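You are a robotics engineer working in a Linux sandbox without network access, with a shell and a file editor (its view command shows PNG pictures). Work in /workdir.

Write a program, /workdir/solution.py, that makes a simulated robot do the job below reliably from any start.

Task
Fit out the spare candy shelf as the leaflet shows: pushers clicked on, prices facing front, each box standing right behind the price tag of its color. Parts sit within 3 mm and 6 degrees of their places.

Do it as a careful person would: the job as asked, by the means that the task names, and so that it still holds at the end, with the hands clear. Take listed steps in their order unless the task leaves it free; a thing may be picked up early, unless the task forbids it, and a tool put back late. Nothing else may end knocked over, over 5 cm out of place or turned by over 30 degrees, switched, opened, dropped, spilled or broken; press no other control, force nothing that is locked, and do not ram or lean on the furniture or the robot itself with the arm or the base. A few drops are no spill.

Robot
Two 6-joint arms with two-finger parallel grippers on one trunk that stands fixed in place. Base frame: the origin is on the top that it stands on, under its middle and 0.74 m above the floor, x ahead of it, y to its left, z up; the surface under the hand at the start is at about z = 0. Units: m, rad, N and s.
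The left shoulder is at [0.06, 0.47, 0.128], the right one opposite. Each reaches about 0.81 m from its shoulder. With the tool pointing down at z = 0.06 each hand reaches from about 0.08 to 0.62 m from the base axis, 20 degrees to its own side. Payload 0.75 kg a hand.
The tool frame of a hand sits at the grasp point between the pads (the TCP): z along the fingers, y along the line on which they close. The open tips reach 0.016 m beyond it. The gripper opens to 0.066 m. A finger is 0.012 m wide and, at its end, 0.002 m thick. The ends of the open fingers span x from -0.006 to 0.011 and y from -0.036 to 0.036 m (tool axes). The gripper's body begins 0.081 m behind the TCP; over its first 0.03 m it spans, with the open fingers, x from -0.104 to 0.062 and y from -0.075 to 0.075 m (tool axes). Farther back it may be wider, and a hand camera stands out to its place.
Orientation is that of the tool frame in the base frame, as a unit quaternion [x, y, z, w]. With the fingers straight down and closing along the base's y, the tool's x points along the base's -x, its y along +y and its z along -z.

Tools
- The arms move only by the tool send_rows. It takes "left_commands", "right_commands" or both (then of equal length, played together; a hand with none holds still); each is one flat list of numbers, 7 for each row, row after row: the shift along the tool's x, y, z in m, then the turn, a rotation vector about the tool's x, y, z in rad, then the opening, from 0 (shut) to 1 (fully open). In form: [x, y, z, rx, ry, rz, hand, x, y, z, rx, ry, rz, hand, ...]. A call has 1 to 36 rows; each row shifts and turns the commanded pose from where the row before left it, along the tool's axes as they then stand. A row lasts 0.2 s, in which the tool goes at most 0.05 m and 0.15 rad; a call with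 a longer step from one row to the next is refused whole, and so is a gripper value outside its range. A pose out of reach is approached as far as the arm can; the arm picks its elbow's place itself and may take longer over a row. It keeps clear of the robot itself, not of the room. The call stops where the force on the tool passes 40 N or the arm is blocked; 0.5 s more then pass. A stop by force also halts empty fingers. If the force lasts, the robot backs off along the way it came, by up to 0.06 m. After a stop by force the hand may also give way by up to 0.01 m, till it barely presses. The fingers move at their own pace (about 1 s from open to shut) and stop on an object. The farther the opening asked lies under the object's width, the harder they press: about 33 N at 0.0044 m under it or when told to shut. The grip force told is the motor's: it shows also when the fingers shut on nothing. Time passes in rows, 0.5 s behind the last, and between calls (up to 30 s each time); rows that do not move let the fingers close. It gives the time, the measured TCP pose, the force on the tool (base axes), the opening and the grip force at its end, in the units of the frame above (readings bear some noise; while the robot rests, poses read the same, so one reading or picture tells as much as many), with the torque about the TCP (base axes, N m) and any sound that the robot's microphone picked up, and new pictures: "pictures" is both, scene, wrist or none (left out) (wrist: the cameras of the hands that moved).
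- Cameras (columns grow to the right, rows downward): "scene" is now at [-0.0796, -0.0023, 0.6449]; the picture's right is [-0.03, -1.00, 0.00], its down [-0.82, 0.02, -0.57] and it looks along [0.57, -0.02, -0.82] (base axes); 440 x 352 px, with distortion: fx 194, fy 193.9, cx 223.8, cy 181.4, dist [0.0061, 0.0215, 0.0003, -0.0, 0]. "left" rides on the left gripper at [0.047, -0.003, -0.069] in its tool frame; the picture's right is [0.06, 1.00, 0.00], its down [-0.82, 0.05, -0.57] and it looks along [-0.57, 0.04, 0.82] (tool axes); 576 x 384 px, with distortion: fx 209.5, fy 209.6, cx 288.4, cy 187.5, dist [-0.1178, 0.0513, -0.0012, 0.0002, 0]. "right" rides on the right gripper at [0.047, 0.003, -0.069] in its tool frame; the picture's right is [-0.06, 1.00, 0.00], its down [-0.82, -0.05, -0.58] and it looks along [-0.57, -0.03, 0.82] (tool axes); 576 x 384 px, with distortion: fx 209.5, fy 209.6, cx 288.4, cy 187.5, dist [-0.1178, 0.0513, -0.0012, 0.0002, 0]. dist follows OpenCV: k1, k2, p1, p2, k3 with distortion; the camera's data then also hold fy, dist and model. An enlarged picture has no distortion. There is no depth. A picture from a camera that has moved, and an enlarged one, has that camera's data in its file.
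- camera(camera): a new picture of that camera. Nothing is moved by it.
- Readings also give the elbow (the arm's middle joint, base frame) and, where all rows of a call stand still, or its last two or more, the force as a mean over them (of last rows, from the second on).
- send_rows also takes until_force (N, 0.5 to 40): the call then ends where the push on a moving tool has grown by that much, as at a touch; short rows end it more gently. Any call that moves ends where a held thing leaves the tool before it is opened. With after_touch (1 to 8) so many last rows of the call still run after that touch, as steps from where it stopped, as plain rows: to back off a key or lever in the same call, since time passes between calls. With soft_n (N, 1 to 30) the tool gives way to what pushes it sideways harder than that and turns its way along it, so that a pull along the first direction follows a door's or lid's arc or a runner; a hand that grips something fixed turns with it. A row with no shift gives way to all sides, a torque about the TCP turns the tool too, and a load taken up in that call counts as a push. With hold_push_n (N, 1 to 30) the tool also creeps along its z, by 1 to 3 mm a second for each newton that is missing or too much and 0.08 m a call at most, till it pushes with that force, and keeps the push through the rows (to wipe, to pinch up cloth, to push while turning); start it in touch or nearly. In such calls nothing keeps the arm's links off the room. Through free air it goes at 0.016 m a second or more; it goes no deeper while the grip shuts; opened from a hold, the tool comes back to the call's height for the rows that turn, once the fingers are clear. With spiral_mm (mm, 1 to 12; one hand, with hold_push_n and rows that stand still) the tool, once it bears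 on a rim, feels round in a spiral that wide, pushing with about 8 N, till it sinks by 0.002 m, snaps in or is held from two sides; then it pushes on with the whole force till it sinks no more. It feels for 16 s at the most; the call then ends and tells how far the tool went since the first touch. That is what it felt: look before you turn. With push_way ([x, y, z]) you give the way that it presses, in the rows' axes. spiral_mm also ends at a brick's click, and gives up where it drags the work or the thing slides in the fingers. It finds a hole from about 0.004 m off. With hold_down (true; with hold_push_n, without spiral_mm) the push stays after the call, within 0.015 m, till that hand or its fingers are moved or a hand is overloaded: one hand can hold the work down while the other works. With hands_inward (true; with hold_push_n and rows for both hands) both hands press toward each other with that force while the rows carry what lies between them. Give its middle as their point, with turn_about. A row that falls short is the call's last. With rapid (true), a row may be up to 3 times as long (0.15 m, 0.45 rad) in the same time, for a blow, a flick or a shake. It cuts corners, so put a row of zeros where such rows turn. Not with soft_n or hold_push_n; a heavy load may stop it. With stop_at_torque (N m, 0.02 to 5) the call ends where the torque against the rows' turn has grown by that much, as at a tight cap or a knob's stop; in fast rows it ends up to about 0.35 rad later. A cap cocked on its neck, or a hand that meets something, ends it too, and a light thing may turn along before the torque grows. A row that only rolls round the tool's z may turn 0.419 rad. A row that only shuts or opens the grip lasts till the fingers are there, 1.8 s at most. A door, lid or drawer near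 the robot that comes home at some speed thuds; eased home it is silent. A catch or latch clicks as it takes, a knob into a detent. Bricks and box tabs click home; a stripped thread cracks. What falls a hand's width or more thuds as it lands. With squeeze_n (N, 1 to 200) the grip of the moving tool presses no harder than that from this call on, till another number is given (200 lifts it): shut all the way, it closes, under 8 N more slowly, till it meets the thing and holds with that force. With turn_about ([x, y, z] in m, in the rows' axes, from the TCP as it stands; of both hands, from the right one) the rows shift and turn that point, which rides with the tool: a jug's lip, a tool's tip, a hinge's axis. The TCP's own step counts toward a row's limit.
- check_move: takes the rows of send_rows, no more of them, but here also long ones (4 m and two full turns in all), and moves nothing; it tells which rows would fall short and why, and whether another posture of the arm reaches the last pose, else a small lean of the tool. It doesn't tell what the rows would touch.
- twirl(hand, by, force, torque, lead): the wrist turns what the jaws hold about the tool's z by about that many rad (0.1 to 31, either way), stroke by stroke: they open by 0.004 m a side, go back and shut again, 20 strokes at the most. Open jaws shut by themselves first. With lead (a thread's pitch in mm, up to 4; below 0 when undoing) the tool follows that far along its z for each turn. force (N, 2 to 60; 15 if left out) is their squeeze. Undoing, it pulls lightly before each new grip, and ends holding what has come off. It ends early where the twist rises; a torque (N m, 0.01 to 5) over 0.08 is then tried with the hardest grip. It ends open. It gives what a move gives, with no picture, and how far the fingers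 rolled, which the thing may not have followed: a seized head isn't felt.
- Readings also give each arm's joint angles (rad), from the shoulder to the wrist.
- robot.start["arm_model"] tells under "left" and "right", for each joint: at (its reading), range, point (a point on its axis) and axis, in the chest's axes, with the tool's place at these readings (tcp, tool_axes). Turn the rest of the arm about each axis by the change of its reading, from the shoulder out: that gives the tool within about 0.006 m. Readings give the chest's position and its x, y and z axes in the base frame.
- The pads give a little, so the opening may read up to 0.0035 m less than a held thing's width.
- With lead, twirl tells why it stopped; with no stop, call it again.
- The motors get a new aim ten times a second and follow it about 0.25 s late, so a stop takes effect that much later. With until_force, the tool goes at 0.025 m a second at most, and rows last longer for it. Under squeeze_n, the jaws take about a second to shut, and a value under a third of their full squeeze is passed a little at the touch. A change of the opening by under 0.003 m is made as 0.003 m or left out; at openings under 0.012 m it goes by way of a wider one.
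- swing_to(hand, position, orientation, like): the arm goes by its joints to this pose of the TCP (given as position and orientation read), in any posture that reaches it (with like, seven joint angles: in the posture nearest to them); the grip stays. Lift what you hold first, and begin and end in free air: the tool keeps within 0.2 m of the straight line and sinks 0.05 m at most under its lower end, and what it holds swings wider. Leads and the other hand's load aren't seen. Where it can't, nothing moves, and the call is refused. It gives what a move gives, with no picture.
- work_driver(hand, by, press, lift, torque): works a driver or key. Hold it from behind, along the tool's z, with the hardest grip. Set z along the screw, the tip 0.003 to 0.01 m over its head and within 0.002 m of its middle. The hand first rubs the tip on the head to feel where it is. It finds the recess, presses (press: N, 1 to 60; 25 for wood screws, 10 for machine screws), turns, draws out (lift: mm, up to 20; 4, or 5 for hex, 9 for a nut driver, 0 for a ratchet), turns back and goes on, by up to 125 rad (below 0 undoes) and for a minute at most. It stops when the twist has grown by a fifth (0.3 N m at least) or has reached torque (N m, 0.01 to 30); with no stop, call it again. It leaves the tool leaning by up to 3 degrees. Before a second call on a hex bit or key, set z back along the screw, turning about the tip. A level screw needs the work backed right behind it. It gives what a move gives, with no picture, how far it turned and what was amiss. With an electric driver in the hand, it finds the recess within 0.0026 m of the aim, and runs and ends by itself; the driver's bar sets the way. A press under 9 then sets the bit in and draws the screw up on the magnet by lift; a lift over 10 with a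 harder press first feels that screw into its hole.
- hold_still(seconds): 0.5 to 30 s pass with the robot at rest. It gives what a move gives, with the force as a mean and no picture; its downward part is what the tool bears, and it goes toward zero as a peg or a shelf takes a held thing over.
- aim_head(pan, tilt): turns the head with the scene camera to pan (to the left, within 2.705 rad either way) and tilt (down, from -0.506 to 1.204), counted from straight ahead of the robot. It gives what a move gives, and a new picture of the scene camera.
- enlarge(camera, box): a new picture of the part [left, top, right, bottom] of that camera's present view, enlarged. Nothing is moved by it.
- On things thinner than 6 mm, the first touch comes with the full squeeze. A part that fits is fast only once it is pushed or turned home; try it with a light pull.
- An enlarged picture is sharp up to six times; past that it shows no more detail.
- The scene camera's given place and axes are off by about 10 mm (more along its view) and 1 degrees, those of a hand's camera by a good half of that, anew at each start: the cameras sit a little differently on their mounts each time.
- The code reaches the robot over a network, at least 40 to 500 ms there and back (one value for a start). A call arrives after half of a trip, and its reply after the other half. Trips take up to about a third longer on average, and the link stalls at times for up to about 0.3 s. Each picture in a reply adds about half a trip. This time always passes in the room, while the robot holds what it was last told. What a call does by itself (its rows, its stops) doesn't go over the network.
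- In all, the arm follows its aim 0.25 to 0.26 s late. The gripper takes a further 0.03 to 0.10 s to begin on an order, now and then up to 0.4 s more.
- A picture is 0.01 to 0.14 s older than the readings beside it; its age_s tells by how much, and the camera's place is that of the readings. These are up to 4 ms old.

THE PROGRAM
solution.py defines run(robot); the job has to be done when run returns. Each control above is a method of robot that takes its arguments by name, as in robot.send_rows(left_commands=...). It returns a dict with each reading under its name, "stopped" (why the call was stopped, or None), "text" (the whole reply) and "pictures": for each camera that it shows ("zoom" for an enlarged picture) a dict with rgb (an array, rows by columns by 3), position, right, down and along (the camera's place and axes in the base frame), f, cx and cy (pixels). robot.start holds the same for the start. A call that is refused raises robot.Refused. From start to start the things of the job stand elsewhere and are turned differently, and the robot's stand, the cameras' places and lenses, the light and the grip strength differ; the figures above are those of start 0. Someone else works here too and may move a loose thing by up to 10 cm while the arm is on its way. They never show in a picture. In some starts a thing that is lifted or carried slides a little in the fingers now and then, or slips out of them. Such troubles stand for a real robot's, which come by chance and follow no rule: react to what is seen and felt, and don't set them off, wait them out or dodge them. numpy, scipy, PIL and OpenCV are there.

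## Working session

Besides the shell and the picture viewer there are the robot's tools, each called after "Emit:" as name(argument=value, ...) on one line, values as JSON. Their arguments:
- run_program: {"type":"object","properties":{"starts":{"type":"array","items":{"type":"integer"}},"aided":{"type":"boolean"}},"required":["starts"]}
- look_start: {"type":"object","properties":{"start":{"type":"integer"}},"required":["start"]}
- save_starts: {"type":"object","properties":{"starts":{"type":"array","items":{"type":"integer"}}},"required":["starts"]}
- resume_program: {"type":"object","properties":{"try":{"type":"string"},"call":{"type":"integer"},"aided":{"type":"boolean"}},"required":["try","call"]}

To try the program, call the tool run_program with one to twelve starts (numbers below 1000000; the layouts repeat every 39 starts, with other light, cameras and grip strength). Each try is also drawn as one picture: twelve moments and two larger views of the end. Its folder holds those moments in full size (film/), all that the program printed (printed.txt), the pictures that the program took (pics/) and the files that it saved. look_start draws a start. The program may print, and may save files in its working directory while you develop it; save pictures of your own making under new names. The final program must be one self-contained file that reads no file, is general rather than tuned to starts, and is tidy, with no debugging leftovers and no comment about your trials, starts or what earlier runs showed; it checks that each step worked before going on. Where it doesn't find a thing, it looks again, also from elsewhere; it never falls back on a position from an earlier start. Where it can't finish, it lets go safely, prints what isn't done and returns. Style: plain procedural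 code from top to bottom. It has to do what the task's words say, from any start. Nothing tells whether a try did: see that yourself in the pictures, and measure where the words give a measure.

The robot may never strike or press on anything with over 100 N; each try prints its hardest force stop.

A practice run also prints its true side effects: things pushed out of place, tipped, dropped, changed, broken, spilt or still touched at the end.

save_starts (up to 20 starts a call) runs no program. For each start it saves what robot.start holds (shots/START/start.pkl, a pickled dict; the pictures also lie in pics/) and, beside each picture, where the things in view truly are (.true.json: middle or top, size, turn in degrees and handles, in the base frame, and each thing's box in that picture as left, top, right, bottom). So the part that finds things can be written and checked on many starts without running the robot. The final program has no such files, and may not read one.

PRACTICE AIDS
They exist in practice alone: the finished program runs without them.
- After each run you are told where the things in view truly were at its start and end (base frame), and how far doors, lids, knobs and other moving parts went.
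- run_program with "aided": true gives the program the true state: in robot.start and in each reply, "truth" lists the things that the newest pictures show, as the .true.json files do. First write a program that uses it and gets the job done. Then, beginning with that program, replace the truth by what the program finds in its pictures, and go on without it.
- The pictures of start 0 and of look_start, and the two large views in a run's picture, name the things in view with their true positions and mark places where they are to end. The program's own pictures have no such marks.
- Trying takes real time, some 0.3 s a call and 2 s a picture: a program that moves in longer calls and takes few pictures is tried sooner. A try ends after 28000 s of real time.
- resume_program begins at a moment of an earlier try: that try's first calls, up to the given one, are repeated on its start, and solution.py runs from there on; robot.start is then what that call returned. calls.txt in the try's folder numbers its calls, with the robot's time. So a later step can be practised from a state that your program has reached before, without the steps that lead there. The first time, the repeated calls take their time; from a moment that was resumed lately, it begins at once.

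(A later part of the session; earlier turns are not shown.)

View /workdir/m1.png

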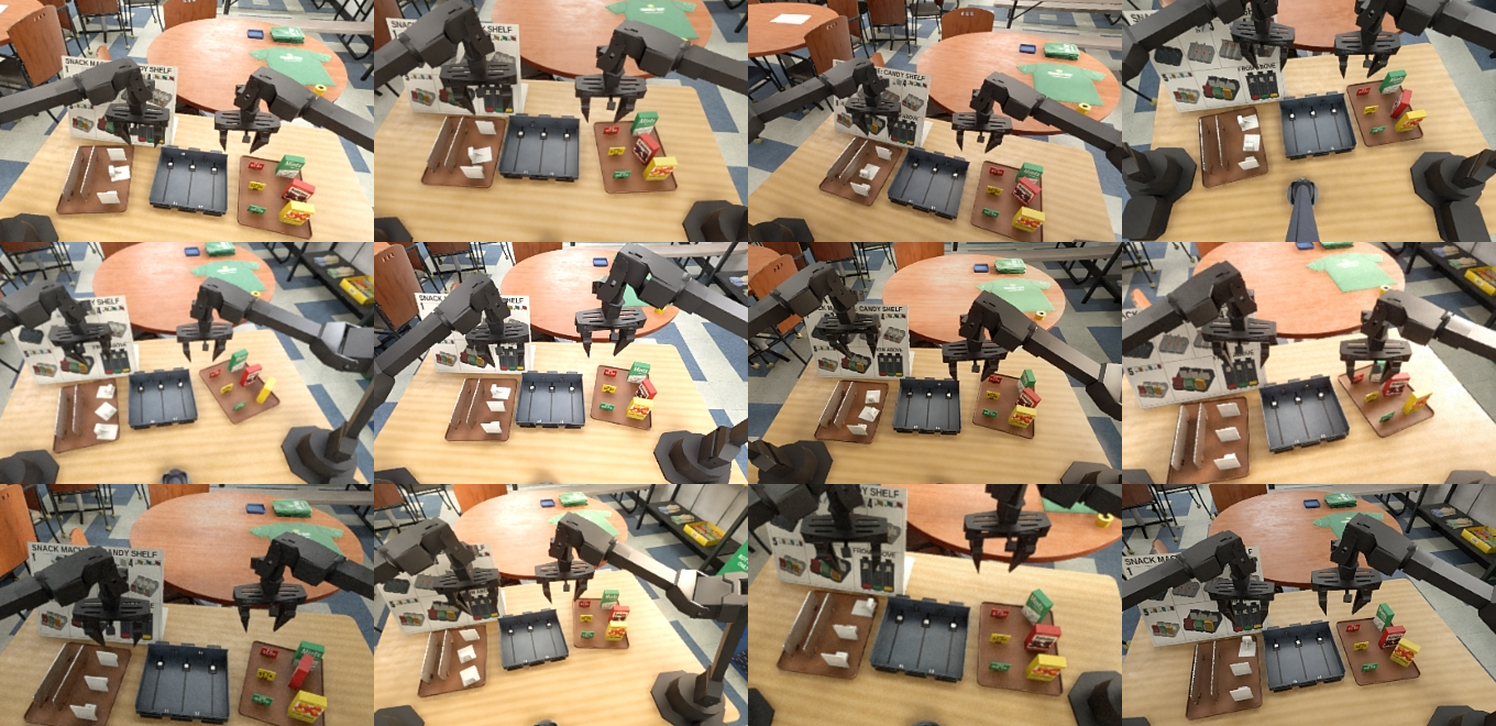

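View /workdir/m2.png

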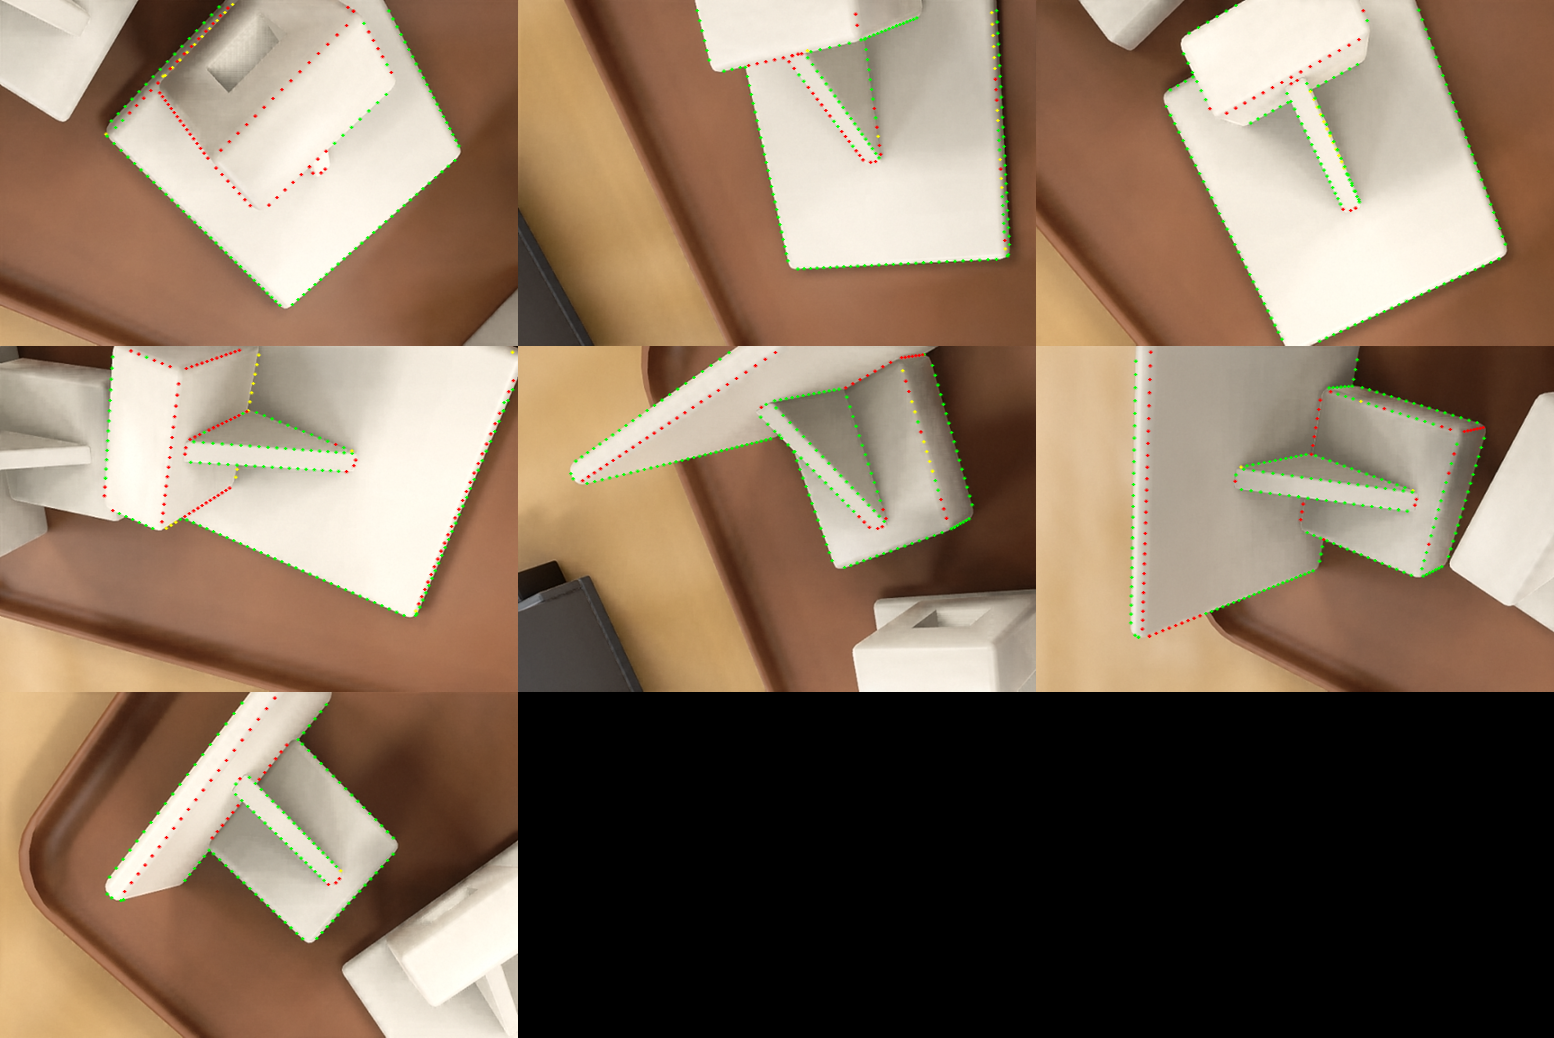

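```bash
cd /workdir && ls -la . dev runs && cat dev/kin0.py dev/mv0.py
```

```text
.:
total 25060
drwxr-xr-x  7 agent agent     4096 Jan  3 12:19 .
drwxr-xr-x 22 root  root      4096 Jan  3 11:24 ..
-rw-r--r--  1 agent agent 18234632 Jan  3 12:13 ba.pkl
-rw-r--r--  1 agent agent     3198 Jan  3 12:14 ba2.pkl
-rw-r--r--  1 agent agent     3229 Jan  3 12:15 ba3.pkl
-rw-r--r--  1 agent agent     3229 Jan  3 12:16 ba4.pkl
-rw-r--r--  1 agent agent     1490 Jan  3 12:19 ba5.pkl
drwxr-xr-x  2 agent agent     4096 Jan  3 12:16 dev
-rw-r--r--  1 agent agent  1747543 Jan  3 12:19 m1.png
-rw-r--r--  1 agent agent  1391157 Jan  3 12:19 m2.png
-rw-r--r--  1 agent agent  2199118 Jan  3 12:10 m3.png
-rw-r--r--  1 agent agent  2025790 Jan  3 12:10 m4.png
-rw-r--r--  1 agent agent      595 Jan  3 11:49 montage.py
drwxr-xr-x  2 agent agent     4096 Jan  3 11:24 pics
drwxr-xr-x  6 agent agent     4096 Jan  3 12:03 runs
drwxr-xr-x 41 agent agent     4096 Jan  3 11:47 shots
-rw-r--r--  1 agent agent     6379 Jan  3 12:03 solution.py
drwxr-xr-x  3 agent agent     4096 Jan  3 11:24 start0

dev:
total 36
drwxr-xr-x 2 agent agent 4096 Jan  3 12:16 .
drwxr-xr-x 7 agent agent 4096 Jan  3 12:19 ..
-rw-r--r-- 1 agent agent 1976 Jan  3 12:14 ba.py
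-rw-r--r-- 1 agent agent 1854 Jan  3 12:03 e2.py
-rw-r--r-- 1 agent agent 1795 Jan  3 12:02 kin0.py
-rw-r--r-- 1 agent agent 2730 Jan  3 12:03 mv0.py
-rw-r--r-- 1 agent agent 1998 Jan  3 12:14 shelf0.py
-rw-r--r-- 1 agent agent 7603 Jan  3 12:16 vis0.py

runs:
total 24
drwxr-xr-x 6 agent agent 4096 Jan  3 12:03 .
drwxr-xr-x 7 agent agent 4096 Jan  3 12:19 ..
drwxr-xr-x 3 agent agent 4096 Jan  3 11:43 002_start1
drwxr-xr-x 4 agent agent 4096 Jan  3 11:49 004_start0
drwxr-xr-x 4 agent agent 4096 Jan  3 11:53 005_start0
drwxr-xr-x 4 agent agent 4096 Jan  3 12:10 006_start0
import numpy as np, pickle
from scipy.spatial.transform import Rotation as Rot
np.set_printoptions(precision=4,suppress=True,linewidth=200)
def rx(a): return Rot.from_rotvec([a,0,0]).as_matrix()
def ry(a): return Rot.from_rotvec([0,a,0]).as_matrix()
def rz(a): return Rot.from_rotvec([0,0,a]).as_matrix()
def pose(R=None,p=(0,0,0)):
    T=np.eye(4)
    if R is not None: T[:3,:3]=R
    T[:3,3]=p
    return T
inv=np.linalg.inv
def logm(R): return Rot.from_matrix(R[:3,:3]).as_rotvec()
def expm(v): return Rot.from_rotvec(v).as_matrix()
def unit(v): v=np.asarray(v,float); return v/np.linalg.norm(v)
DOWN=np.diag([-1.,1,-1])
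D=np.radians
SIDE={'left':1,'right':-1}
L1,L2,L3,OFF=np.hypot(.3,.06),0.3,0.1998,np.arctan2(.06,.3)
def shoulder(h): return np.array([0.06,0.47*SIDE[h],0.128])
LO=np.array([-3.05,-1.81,0.3,-3.05,-1.83,-3.05]);HI=np.array([3.05,1.22,3.1,3.05,2.19,3.05])
def fk(h,q):
    s=-SIDE[h]
    R1=rz(s*q[0]);e=shoulder(h)+R1@ry(q[1]+OFF)@[0,0,L1]
    R3=R1@ry(q[1]+q[2]);w=e+R3@[0,0,L2]
    R=R3@rz(s*q[3])@ry(q[4])@rz(s*q[5])
    return pose(R,w+R[:,2]*L3)
def ik(h,T):
    s=-SIDE[h]
    w=T[:3,3]-T[:3,2]*L3-shoulder(h);d=np.linalg.norm(w)
    if d>L1+L2-1e-4: return None
    q0=np.arctan2(w[1],w[0])
    b=np.arccos((d*d-L1*L1-L2*L2)/(2*L1*L2))
    a=np.arctan2(np.hypot(w[0],w[1]),w[2])-np.arctan2(L2*np.sin(b),L1+L2*np.cos(b))
    M=(rz(q0)@ry(a+b)).T@T[:3,:3]
    return np.array([s*q0,a-OFF,b+OFF,s*np.arctan2(M[1,2],M[0,2]),np.arccos(np.clip(M[2,2],-1,1)),s*np.arctan2(M[2,1],-M[2,0])])
def reading(r,h): return pose(Rot.from_quat(r[h+'_orientation']).as_matrix(),r[h+'_position'])
def joints(r,h): return np.array(r[h+'_joint angles'])[[0,1,3,4,5,6]]
def campose(p): return pose(Rot.from_matrix(np.array([p['right'],p['down'],p['along']]).T).as_matrix(),p['position'])
LOG=[]
CMD={}
GR={'left':1.0,'right':1.0}
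def init(robot):
    for h in SIDE: CMD[h]=reading(robot.start,h)
def ok(h,T,dmax=0.595):
    q=ik(h,T)
    return q is not None and np.all(q>LO) and np.all(q<HI) and np.linalg.norm(T[:3,3]-T[:3,2]*L3-shoulder(h))<dmax
def strip(r): return {k:v for k,v in r.items() if k not in('text',)}
def play(robot,h,path,g=None,pad=2,tag='',**kw):
    if g is not None: GR[h]=g
    rows=[];c=CMD[h]
    for T in path:
        d=inv(c)@T; rows.append(list(d[:3,3])+list(logm(d))+[GR[h]]); c=T
    rows+=[[0,0,0,0,0,0,GR[h]]]*pad
    for i in range(0,len(rows),36):
        r=robot.send_rows(**{h+'_commands':[float(x) for row in rows[i:i+36] for x in row]},**kw)
        odd=[(k,v) for k,v in r.items() if 'reach' in k or 'short' in k]
        if odd or r['stopped']: print('!!',r['stopped'],odd)
    CMD[h]=c
    LOG.append(('move',tag,h,c.copy(),strip(r)))
    return r
def line(A,B,step=0.03,turn=0.12):
    rv=logm(inv(A)@B);n=int(max(1,np.ceil(np.linalg.norm(B[:3,3]-A[:3,3])/step),np.ceil(np.linalg.norm(rv)/turn)))
    return [pose(A[:3,:3]@expm(rv*k/n),A[:3,3]+(B[:3,3]-A[:3,3])*k/n) for k in range(1,n+1)]
def move(robot,h,T,step=0.03,**kw): return play(robot,h,line(CMD[h],T,step),**kw)
def jmove(robot,h,T,**kw):
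    qa,qb=ik(h,CMD[h]),ik(h,T)
    for n in range(1,200):
        P=[fk(h,qa+(qb-qa)*k/n) for k in range(n+1)]
        if all(np.linalg.norm(a[:3,3]-b[:3,3])<0.04 and np.linalg.norm(logm(inv(a)@b))<0.14 for a,b in zip(P,P[1:])): break
    return play(robot,h,P[1:],**kw)
def up(T,dz): return pose(None,(0,0,dz))@T
def shot(robot,cam,tag,boxes=(),full=True):
    if full: LOG.append(('pic',tag,cam,CMD.get(cam),strip(robot.camera(camera=cam))))
    for b in boxes: LOG.append(('pic',tag,cam,CMD.get(cam),strip(robot.enlarge(camera=cam,box=[float(x) for x in b]))))
BODY=np.array([[x,y,z,1] for x in(-0.104,0.075) for y in(-0.075,0.075) for z in(-0.081,-0.12)]+[[x,y,0.016,1] for x in(-.006,.011) for y in(-.036,.036)])
def look(robot,h,target,azim,elev,dist,zmin=0.075):
    """tool pose whose camera sits at azim/elev/dist from target and sees it near pixel (288,110)"""
    C=inv(reading(robot.start,h))@campose(robot.start['pictures'][h])
    d=np.array([np.cos(D(elev))*np.cos(D(azim)),np.cos(D(elev))*np.sin(D(azim)),np.sin(D(elev))])
    ray=C[:3,:3]@unit([0,-0.37,1])
    R0=Rot.align_vectors([-d],[ray])[0].as_matrix();best=None
    for a in np.arange(0,360,10):
        R=expm(d*D(a))@R0
        T=pose(R,np.array(target)+d*dist-R@C[:3,3])
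        if not ok(h,T) or (T@BODY.T)[2].min()<zmin: continue
        q=ik(h,T);c=abs(q[3])+abs(q[5])*0.5+abs(q[4]-1.3)
        if q[4]>0.3 and (best is None or c<best[0]): best=(c,T)
    return None if best is None else best[1]
```

```bash
cd /workdir && cat dev/vis0.py dev/shelf0.py dev/e2.py; cat montage.py
```

```text
import cv2
MM=1e-3
def apply(T,P): return np.asarray(P)@T[:3,:3].T+T[:3,3]
def normed(V): return V/np.maximum(np.linalg.norm(V,axis=-1,keepdims=True),1e-12)
def prism(outline,y0,y1,r=0.0,sign=0,edges='outline',weight=1.0,hides=True):
    return dict(xz=np.array(outline,float)*MM,y=(y0*MM,y1*MM),r=r*MM,sign=sign,edges=edges,weight=weight,hides=hides)
def block(x0,x1,y0,y1,z0,z1,**kw): return prism([(x0,z0),(x1,z0),(x1,z1),(x0,z1)],y0,y1,**kw)
def build(solids,spacing=0.003):
    rows=[];planes=[];corners=[]
    for si,s in enumerate(solids):
        xz=s['xz'];A,B=(np.insert(xz,1,y,axis=1) for y in s['y'])
        d=np.roll(A,-1,0)-A;N=normed(np.c_[d[:,2],0*d[:,0],-d[:,0]]);Y=np.array([0,1.,0])
        corners.append(np.r_[A,B])
        if s['hides']: planes.append(np.r_[np.c_[N,-(N*A).sum(1)],[[0,-1,0,s['y'][0]],[0,1,0,-s['y'][1]]]])
        for i in range(len(A)):
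            for a,b,n1,n2 in((A[i],B[i],N[i],N[i-1]),(A[i],A[i]+d[i],N[i],-Y),(B[i],B[i]+d[i],N[i],Y)):
                if n2[2]>n1[2]: n1,n2=n2,n1
                if s['edges']=='none' or (s['edges']=='top' and n1[2]<0.5): continue
                length=np.linalg.norm(b-a)
                if length<0.0025 or n1@n2>0.9: continue
                k=max(2,int(length/spacing+0.377));m=min(0.25,(s['r']+0.0005)/length)
                for f in m+(1-2*m)*(np.arange(k)+0.5)/k:
                    rows.append([*(a+(b-a)*f-s['r']*(n1+n2)/(1+n1@n2)),*((b-a)/length),*n1,*n2,s['r'],s['sign'],s['weight'],s['edges']!='outline',s['edges']=='top',si])
    E=np.array(rows)
    return dict(P=E[:,:3],t=E[:,3:6],n1=E[:,6:9],n2=E[:,9:12],r=E[:,12],sign=E[:,13],weight=E[:,14],crease=E[:,15]>0,top=E[:,16]>0,solid=E[:,17].astype(int),planes=planes,corners=corners)
def project(v,P):
    x=P[...,:2]/np.maximum(P[...,2:3],1e-4)
    if v['dist'] is not None:
        k1,k2,p1,p2,_=v['dist'];a,b=x[...,0],x[...,1];r=np.minimum(a*a+b*b,4)
        x=x*(1+k1*r+k2*r*r)[...,None]+np.stack([2*p1*a*b+p2*(r+2*a*a),p1*(r+2*b*b)+2*p2*a*b],-1)
    return x*v['f']+v['c']
def mkview(p):
    img=cv2.GaussianBlur(p['rgb'].astype(np.float32),(0,0),0.8)
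    lum=img.mean(2)
    feat=np.dstack([lum,(img[...,0]-img[...,2])*0.7,(img[...,1]-lum)*1.2])
    return dict(f=np.array([p['f'],p.get('fy',p['f'])]),c=np.array([p['cx'],p['cy']])-0.5,dist=p.get('dist'),rgb=p['rgb'],feat=feat,T=campose(p))
def rays(v,uv):
    K=np.array([[v['f'][0],0,v['c'][0]],[0,v['f'][1],v['c'][1]],[0,0,1]])
    x=cv2.undistortPoints(np.asarray(uv,float).reshape(-1,1,2),K,v['dist']).reshape(-1,2)
    return np.c_[x,np.ones(len(x))]
def backproject(v,T,uv,z):
    d=rays(v,uv)@T[:3,:3].T
    return T[:3,3]+d*((z-T[2,3])/d[:,2])[:,None]
def hidden(planes,eye,P,grow=-0.0001,skip=0.0003):
    out=np.zeros(len(P),bool);d=eye-P;start=skip/np.linalg.norm(d,axis=1)
    for pl in planes:
        a=P@pl[:,:3].T+pl[:,3]-grow;b=d@pl[:,:3].T
        t=-a/np.where(np.abs(b)<1e-12,1e-12,b)
        out|=np.maximum(np.where(b<0,t,-9).max(1),start)<np.minimum(np.where(b>=0,t,9).min(1),1)
    return out
def contour(m,eye):
    ray=normed(eye-m['P']);f1,f2=(m['n1']*ray).sum(1),(m['n2']*ray).sum(1)
    both=(f1>0)&(f2>0)
    keep=np.where(both,m['crease']&(np.minimum(f1,f2)>0.02)|(np.minimum(f1,f2)<0.03),(f1>0)|(f2>0))&(~m['top']|(f1>0.15))
    crease=both&m['crease']
    side=normed(np.cross(m['t'],ray))
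    ref=np.where(crease[:,None],m['n2']-m['n1'],m['n1']+m['n2'])
    side*=np.sign((side*ref).sum(1))[:,None]
    mid=normed(m['n1']*np.where(m['top'],0.3,1)[:,None]+m['n2'])
    P=m['P']+m['r'][:,None]*np.where(crease[:,None],mid,side)
    return P,side,keep&(np.abs((m['t']*ray).sum(1))<0.97),crease
def visible(m,v,Toc,others=()):
    """Toc: object to camera"""
    eye=inv(Toc)[:3,3]
    P,side,keep,crease=contour(m,eye)
    Pc=apply(Toc,P);uv=project(v,Pc);h,w=v['feat'].shape[:2]
    keep&=(Pc[:,2]>0.02)&(uv>4).all(1)&(uv<[w-5,h-5]).all(1)
    i=np.flatnonzero(keep)
    i=i[~hidden(m['planes'],eye,P[i],-0.0003,0.0012)]
    for planes,T,grow in others:
        Ti=inv(T);i=i[~hidden(planes,Ti[:3,3],apply(Ti,Pc[i]),grow,0.002+2*grow)]
    t=normed(project(v,apply(Toc,P[i]+1e-4*m['t'][i]))-uv[i]);n=np.c_[-t[:,1],t[:,0]]
    n*=np.sign(((project(v,apply(Toc,P[i]+1e-4*side[i]))-uv[i])*n).sum(1))[:,None]
    sign=np.where(crease[i]&~m['top'][i],0,m['sign'][i])
    return dict(i=i,P=P[i],uv=uv[i],n=n,sign=sign,weight=m['weight'][i]*np.where(crease[i]&~m['top'][i],0.3,1))
def sample(img,xy):
    xy=xy.astype(np.float32)
    return cv2.remap(img,xy[...,0],xy[...,1],cv2.INTER_LINEAR,borderMode=cv2.BORDER_REPLICATE)
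def measure(v,e,reach):
    k=int(np.ceil(reach))+2;s=np.arange(-k,k+1.)
    xy=e['uv'][:,None]+s[None,:,None]*e['n'][:,None];t=np.c_[e['n'][:,1],-e['n'][:,0]][:,None]
    prof=sum(sample(v['feat'],xy+a*t) for a in(-1.5,0,1.5))/3
    g=prof[:,:-2]-prof[:,2:];s=s[1:-1];level=prof[:,2:-2,0]+40
    G=np.where(e['sign'][:,None]!=0,np.maximum(g[...,0]*e['sign'][:,None],0),np.linalg.norm(g,axis=2))
    peak=(G[:,1:-1]>=G[:,:-2])&(G[:,1:-1]>G[:,2:])
    j=(peak*G[:,1:-1]/(G[:,1:-1]+0.15*level)*np.exp(-0.7*(s[1:-1]/reach)**2)).argmax(1)+1
    r=np.arange(len(j));a,b,c=G[r,j-1],G[r,j],G[r,j+1]
    off=s[j]+np.clip(0.5*(a-c)/np.minimum(a-2*b+c,-1e-9),-.5,.5)
    return off,peak[r,j-1]*np.clip((b/level[r,j-1]-0.025)/0.1,0,1)
def nudge(T,d): return T@pose(expm(d[3:]),d[:3])
def fit1(m,v,Toc,reaches=(12,8,5,3,2,2),others=(),prior=(0.02,0.1)):
    T0=Toc
    for reach in reaches:
        e=visible(m,v,Toc,others)
        if len(e['i'])<10: return Toc,0
        off,q=measure(v,e,reach);goal=e['uv']+off[:,None]*e['n']
        for it in range(3):
            res=lambda T:((project(v,apply(T,e['P']))-goal)*e['n']).sum(1)
            r=res(Toc);J=np.stack([(res(nudge(Toc,d*1e-6))-r)/1e-6 for d in np.eye(6)],1)
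            w=q*e['weight']/(1+(r/(0.35*reach))**2)**2/(0.5*reach)**2
            dd=inv(T0)@Toc;W=np.diag(np.repeat(prior,3)**-2.)
            Toc=nudge(Toc,-np.linalg.solve(J.T@(J*w[:,None])+W,J.T@(w*r)+W@np.r_[dd[:3,3],logm(dd)]))
    return Toc,float((q*e['weight']*np.exp(-(r/1.2)**2)).sum()/e['weight'].sum())
def coarse(m,v,Toc,span=0.1,roll=0.08,others=(),best=4):
    e=visible(m,v,Toc,others)
    if len(e['i'])<10: return [Toc]
    step=max(2.0,span*v['f'][0]/14)
    img=cv2.GaussianBlur(np.log(v['feat'][...,:1]+25),(0,0),step*0.5)[...,None]
    gx,gy=(cv2.Sobel(img[...,0],cv2.CV_32F,a,1-a)*step/8 for a in(1,0));mag=np.hypot(gx,gy)+0.08
    g=np.dstack([gx/mag,gy/mag])
    k=np.arange(0,len(e['i']),max(1,len(e['i'])//250));Pc=apply(Toc,e['P'][k])
    axis=unit(Pc.mean(0));a=unit(np.cross([0,1,0],axis));b=np.cross(axis,a)
    s=np.arange(-span,span+1e-6,step/v['f'][0]);rr=np.linspace(-roll,roll,7)
    rv=np.array([a*i+b*j+axis*l for i in s for j in s for l in rr])
    Rs=expm(rv)
    G=sample(g,project(v,np.einsum('kij,nj->kni',Rs,Pc)))
    dot=-(G*e['n'][k]).sum(2)
    sc=((np.where(e['sign'][k]!=0,np.maximum(dot*e['sign'][k],0),np.abs(dot))**2)*e['weight'][k]).sum(1)
    out=[]
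    for _ in range(best):
        j=sc.argmax();out.append(pose(Rs[j])@Toc);sc[np.linalg.norm((rv-rv[j]),axis=1)<2.5*step/v['f'][0]]=-1
    return out
def draw(m,v,Toc,others=(),scale=2,img=None):
    if img is None: img=cv2.resize(v['rgb'],None,fx=scale,fy=scale,interpolation=cv2.INTER_CUBIC)
    e=visible(m,v,Toc,others)
    if not len(e['i']): return img
    off,q=measure(v,e,2)
    for uv,o,qq in zip(e['uv'],off,q):
        c=(0,255,0) if qq>0.3 and abs(o)<1 else (255,255,0) if qq>0.3 else (255,0,0)
        cv2.circle(img,tuple(np.round(((uv+0.5)*scale-0.5)*16).astype(int).tolist()),16,c,-1,cv2.LINE_AA,4)
    return img
SP=dict(t=3,D=101.,floor=3,hs=42,hb=60,hf=24,sx=60.,sh=6,sz=16,px=15,py=13,pz=6,stw=2.5,stx=-89,g0=2.0,g1=4.8,gl=8,gzr=40,gzf=24,hx=-113,hw=29,hz=22,slx=-108.5,slw=2,sll=25.8,slz=20,mx=124,mw=22,mz=44,mz0=3,ch=10,chz=10,pitch=80.,W=123.)
def shelf_solids(p):
    g=type('o',(),p);S=[]
    Do=g.D+g.t
    S.append(block(-Do,Do,-g.W,g.W,g.z0,g.floor,edges='none'))
    S.append(block(g.D,g.D+g.tb,-g.W,g.W,g.z0,g.hb,r=0.6,edges='outline',weight=0.5))
    S.append(block(-g.D-g.tf,-g.D,-g.W,g.W,g.z0,g.hf,r=0.6,edges='outline',weight=0.5))
    for s in(1,-1):
        y=sorted([s*g.W,s*(g.W-g.t)])
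        S.append(prism([(-Do,g.z0),(Do,g.z0),(Do,g.hs),(-Do+g.ch,g.hs),(-Do,g.hf)],*y,r=0.6,weight=0.5))
        for a in(1,-1):
            y=sorted([s*g.pitch/2+a*g.g0,s*g.pitch/2+a*g.g1])
            S.append(block(g.D-g.gl,g.D,*y,g.floor,g.gzr,r=0.6,sign=1,edges='top'))
            S.append(block(-g.D,-g.D+g.gl,*y,g.floor,g.gzf,r=0.6,sign=1,edges='top'))
    for y in(g.pitch,0,-g.pitch):
        S.append(block(g.stx,g.D,y-g.stw,y+g.stw,g.floor-1,g.floor,sign=-1,edges='top',hides=False))
        S.append(block(g.sx-g.px,g.sx+g.px,y-g.py,y+g.py,g.floor,g.pz,r=0.8,sign=-1))
        S.append(block(g.sx-g.sh,g.sx+g.sh,y-g.sh,y+g.sh,g.pz,g.sz,r=1.0,sign=1,edges='top'))
        S.append(block(g.hx,-Do,y-g.hw,y+g.hw,g.hz0,g.hz,r=0.8,sign=-1,hides=False))
        S.append(block(g.hx,-Do,y-g.hw,y+g.hw,g.hz0,g.slz,edges='none'))
        S.append(block(g.slx-g.slw,g.slx+g.slw,y-g.sll,y+g.sll,g.slz-1,g.slz,sign=-1,edges='top',hides=False))
        S.append(block(Do,g.mx,y-g.mw,y+g.mw,g.mz0,g.mz,r=2.5,sign=-1,weight=0.5))
    return S
from scipy.spatial import ConvexHull
def hull(V): return np.unique(np.round(ConvexHull(V).equations,6),axis=0)
def finger_planes(width):
    return [hull(np.array([[x,s*(width/2+y),z] for x,y,z in [(-.007,-0.001,.018),(.012,-0.001,.018),(-.007,.005,.018),(.012,.005,.018),(-.03,-0.001,-.06),(.022,-0.001,-.06),(-.03,.04,-.06),(.022,.04,-.06)]])) for s in(1,-1)]
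def run(robot):
    init(robot)
    S=pose(rz(D(1)),(0.365,-0.052,0))
    jmove(robot,'left',pose(DOWN,(0.2,0.35,0.25)))
    for h,p,R in(('right',(0.33,-0.08,0.12),DOWN),('right',(0.40,-0.03,0.12),rx(D(25))@DOWN)):
        T=pose(R,p);jmove(robot,h,up(T,0.08));move(robot,h,T,tag='fr')
        for ax in range(3):
            for k in list(range(1,7))+list(range(5,-7,-1))+list(range(-5,1)):
                d=np.zeros(3);d[ax]=k*0.001
                move(robot,h,pose(None,d)@T,tag='fr%d'%ax)
    def views(h,L):
        for tg,az,el,ds,z in L:
            T=look(robot,h,(S@[*tg,1])[:3],az,el,ds)
            if T is None: print('no',h,tg,az,el,ds);continue
            jmove(robot,h,up(CMD[h],0.05) if ok(h,up(CMD[h],0.05)) else CMD[h],pad=0)
            jmove(robot,h,T)
            w,hh=288/z,192/z
            shot(robot,h,str((tg,az,el,ds)),[[288-w,max(0,110-hh),288+w,max(0,110-hh)+2*hh]])
    views('right',[((0,0,0),-90,70,0.27,2),((0,0,0),-90,40,0.27,2),((0,0,0),-140,45,0.27,2),((0,0,0),-45,50,0.27,2),
        ((0.085,-0.04,0.02),-150,45,0.17,4),((0.085,-0.04,0.02),-90,45,0.17,4),((0.085,-0.04,0.02),-100,80,0.17,4),
        ((-0.105,-0.04,0.02),-90,85,0.15,4),((-0.105,-0.04,0.02),-90,35,0.17,4),((-0.105,-0.04,0.02),-45,45,0.17,4),((-0.105,-0.04,0.02),-140,35,0.17,4)])
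    jmove(robot,'right',up(CMD['right'],0.1))
    jmove(robot,'right',pose(DOWN,(0.2,-0.35,0.25)))
    shot(robot,'scene','clear',[[190,145,270,212]])
    views('left',[((0,0,0),90,60,0.27,2),((0,0,0),135,45,0.27,2),
        ((-0.036,0.248,0.02),170,55,0.17,4),((-0.036,0.248,0.02),100,60,0.17,4),((-0.036,0.248,0.02),90,88,0.17,4),((-0.036,0.248,0.02),40,60,0.17,4),
        ((-0.10,0.242,0.03),90,55,0.17,4),((-0.10,0.242,0.03),30,55,0.17,4),((-0.10,0.242,0.03),90,88,0.18,4),
        ((-0.01,0.377,0.03),100,40,0.22,2)])
    pickle.dump(LOG,open('log.pkl','wb'))
import sys
from PIL import Image
def montage(files,out,cols=2,scale=1.0):
    ims=[Image.open(f).convert('RGB') if isinstance(f,str) else Image.fromarray(f) for f in files]
    ims=[i.resize((int(i.width*scale),int(i.height*scale)),Image.LANCZOS) if scale!=1 else i for i in ims]
    w=max(i.width for i in ims);h=max(i.height for i in ims)
    rows=(len(ims)+cols-1)//cols
    M=Image.new('RGB',(w*cols,h*rows))
    for k,i in enumerate(ims): M.paste(i,((k%cols)*w,(k//cols)*h))
    M.save(out)
if __name__=='__main__':
    montage(sys.argv[4:],sys.argv[1],int(sys.argv[2]),float(sys.argv[3]))
```

View /workdir/start0/pics/000_scene.png

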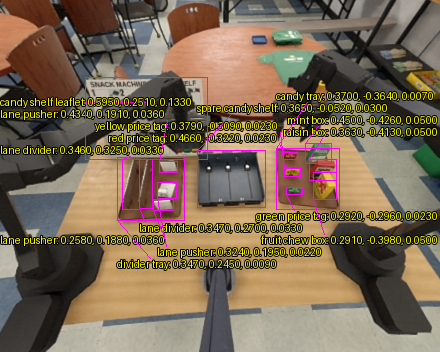

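```bash
cd /workdir && ls runs/005_start0/pics runs/006_start0/pics | grep png | head -150 | tr '\n' ' '; python3 -c "
import pickle
for f in ('ba4.pkl','ba5.pkl'):
    x=pickle.load(open(f,'rb'));print(type(x),len(x))
    print(x[0] if not isinstance(x,dict) else x.keys())
"; cat shots/0/pics/000_scene.true.json | head -c 3500
```

```text
000_left.png 000_right.png 000_scene.png 042_left.png 043_zoom.png 046_left.png 047_zoom.png 048_zoom.png 050_left.png 051_zoom.png 055_left.png 056_zoom.png 059_left.png 060_zoom.png 064_left.png 065_zoom.png 067_left.png 068_zoom.png 071_left.png 072_zoom.png 076_left.png 077_zoom.png 080_left.png 081_zoom.png 086_right.png 087_zoom.png 000_left.png 000_right.png 000_scene.png 183_right.png 184_zoom.png 188_right.png 189_zoom.png 192_right.png 193_zoom.png 197_right.png 198_zoom.png 201_right.png 202_zoom.png 206_right.png 207_zoom.png 210_right.png 211_zoom.png 214_right.png 215_zoom.png 219_right.png 220_zoom.png 223_right.png 224_zoom.png 227_right.png 228_zoom.png 232_scene.png 233_zoom.png 236_left.png 237_zoom.png 240_left.png 241_zoom.png 245_left.png 246_zoom.png 249_left.png 250_zoom.png 253_left.png 254_zoom.png 257_left.png 258_zoom.png 262_left.png 263_zoom.png 266_left.png 267_zoom.png 270_left.png 271_zoom.png 275_left.png 276_zoom.png <class 'tuple'> 2
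{'t': 3, 'D': np.float64(99.96249460616465), 'floor': 5, 'hs': np.float64(43.4645550542613), 'hb': np.float64(59.63706793035839), 'hf': np.float64(21.78817248357887), 'sx': np.float64(59.937464177172124), 'sh': np.float64(6.137217486473526), 'sz': np.float64(15.791284576803408), 'px': np.float64(15.014048725819132), 'py': np.float64(12.991491066368447), 'pz': np.float64(8.716414014909425), 'stw': np.float64(2.9916221433510004), 'stx': np.float64(-88.06655961874519), 'g0': np.float64(1.7810906748453876), 'g1': np.float64(5.046095262005707), 'gl': np.float64(7.931331585477788), 'gzr': np.float64(39.50746555514258), 'gzf': np.float64(21.734105763448007), 'hx': np.float64(-111.88295689916669), 'hw': np.float64(28.825784999267373), 'hz': np.float64(19.8179373171242), 'slx': np.float64(-107.53908013300293), 'slw': np.float64(1.8661419098879557), 'sll': np.float64(25.453750139975618), 'slz': np.float64(20.0993432812547), 'mx': np.float64(123.5596506790621), 'mw': np.float64(21.776397930813147), 'mz': np.float64(49.624923861300324), 'mz0': np.float64(6.570741512358948), 'ch': np.float64(4.838010181418427), 'pitch': 81, 'W': np.float64(123.015462071455), 'z0': np.float64(0.2825947380920618), 'hz0': np.float64(0.0434915285933351), 'tb': 3, 'tf': 3}
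<class 'tuple'> 2
{'x0': -20, 'x1': np.float64(-16.24916292756123), 'W': 28, 'H': np.float64(64.29796360887408), 'z0': np.float64(0.34511151758501313), 'bx': np.float64(16.99682975696747), 'bw': np.float64(15.037280890684512), 'bh': np.float64(14.06851072370982), 'gw': np.float64(1.9982059278639042), 'gx': np.float64(12.006134444110081), 'gz': np.float64(40.31844760350969)}
{"time_s": 0.0, "things": [{"name": "lane divider", "centre": [0.346, 0.325, 0.033], "size": [0.003, 0.199, 0.058], "yaw": -89.0, "tilt": 0, "foot_top_z": [0.004, 0.062], "box": [122, 159, 139, 209]}, {"name": "lane divider", "centre": [0.347, 0.27, 0.033], "size": [0.003, 0.199, 0.058], "yaw": -89.0, "tilt": 0, "foot_top_z": [0.004, 0.062], "box": [139, 159, 152, 208]}, {"name": "red price tag", "centre": [0.466, -0.322, 0.023], "size": [0.05, 0.003, 0.038], "yaw": -99.0, "tilt": 0, "foot_top_z": [0.004, 0.042], "box": [283, 152, 297, 159]}, {"name": "raisin box", "centre": [0.363, -0.413, 0.05], "size": [0.062, 0.026, 0.092], "yaw": -99.0, "tilt": 0, "foot_top_z": [0.004, 0.096], "box": [309, 159, 336, 180]}, {"name": "green price tag", "centre": [0.292, -0.296, 0.023], "size": [0.05, 0.003, 0.038], "yaw": -99.0, "tilt": 0, "foot_top_z": [0.004, 0.042], "box": [286, 187, 302, 194]}, {"name": "mint box", "centre": [0.45, -0.426, 0.05], "size": [0.062, 0.026, 0.092], "yaw": -99.0, "tilt": 0, "foot_top_z": [0.004, 0.096], "box": [305, 143, 331, 163]}, {"name": "yellow price tag", "centre": [0.379, -0.309, 0.023], "size": [0.05, 0.003, 0.038], "yaw": -99.0, "tilt": 0, "foot_top_z": [0.004, 0.042], "box": [284, 168, 300, 176]}, {"name": "fruit chew box", "centre": [0.291, -0.398, 0.05], "size": [0.062, 0.026, 0.092], "yaw": -178.0, "tilt": 0, "foot_top_z": [0.004, 0.096], "box": [313, 172, 336, 199]}, {"name":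 "lane pusher", "centre": [0.258, 0.188, 0.036], "size": [0.056, 0.036, 0.064], "yaw": -89.0, "tilt": 0, "foot_top_z": [0.004, 0.068], "box": [153, 199, 173, 210]}, {"name": "lane pusher", "centre": [0.324, 0.195, 0.022], "size": [0.056, 0.036, 0.064], "yaw": 79.0, "tilt": 90, "foot_top_z": [0.004, 0.04], "box": [157, 182, 176, 198]}, {"name": "lane pusher", "centre": [0.434, 0.191, 0.036], "size": [0.056, 0.036, 0.064], "yaw": -89.0, "tilt": 0, "foot_top_z": [0.004, 0.068], "box": [159, 161, 177, 172]}, {"name": "spare candy shelf", "centre": [0.365, -0.052, 0.03], "size": [0.246, 0.236, 0.06], "yaw": -89.0, "tilt": 0, "foot_top_z": [0.0, 0.06], "box": [197, 150, 265, 207]}, {"name": "divider tray", "centre": [0.347, 0.245, 0.009], "size": [0.22, 0.28, 0.018], "yaw": -89.0, "tilt": 0, "foot_top_z": [0.0, 0.018], "box": [117, 157, 184, 220]}, {"name": "candy tray", "centre": [0.37, -0.364, 0.007], "size": [0.22, 0.28, 0.014], "yaw": -99.0, "tilt": 0, "foot_top_z": [0.0, 0.014], "box": [276, 148, 339, 209]}, {"name": "candy shelf leaflet", "centre": [0.595, 0.251, 0.133], "size": [0.42, 0.193, 0.265], "yaw": -89.0, "tilt": 0, "foot_top_z": [0.0, 0.265], "box": [85, 77, 207, 159]}]}
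```

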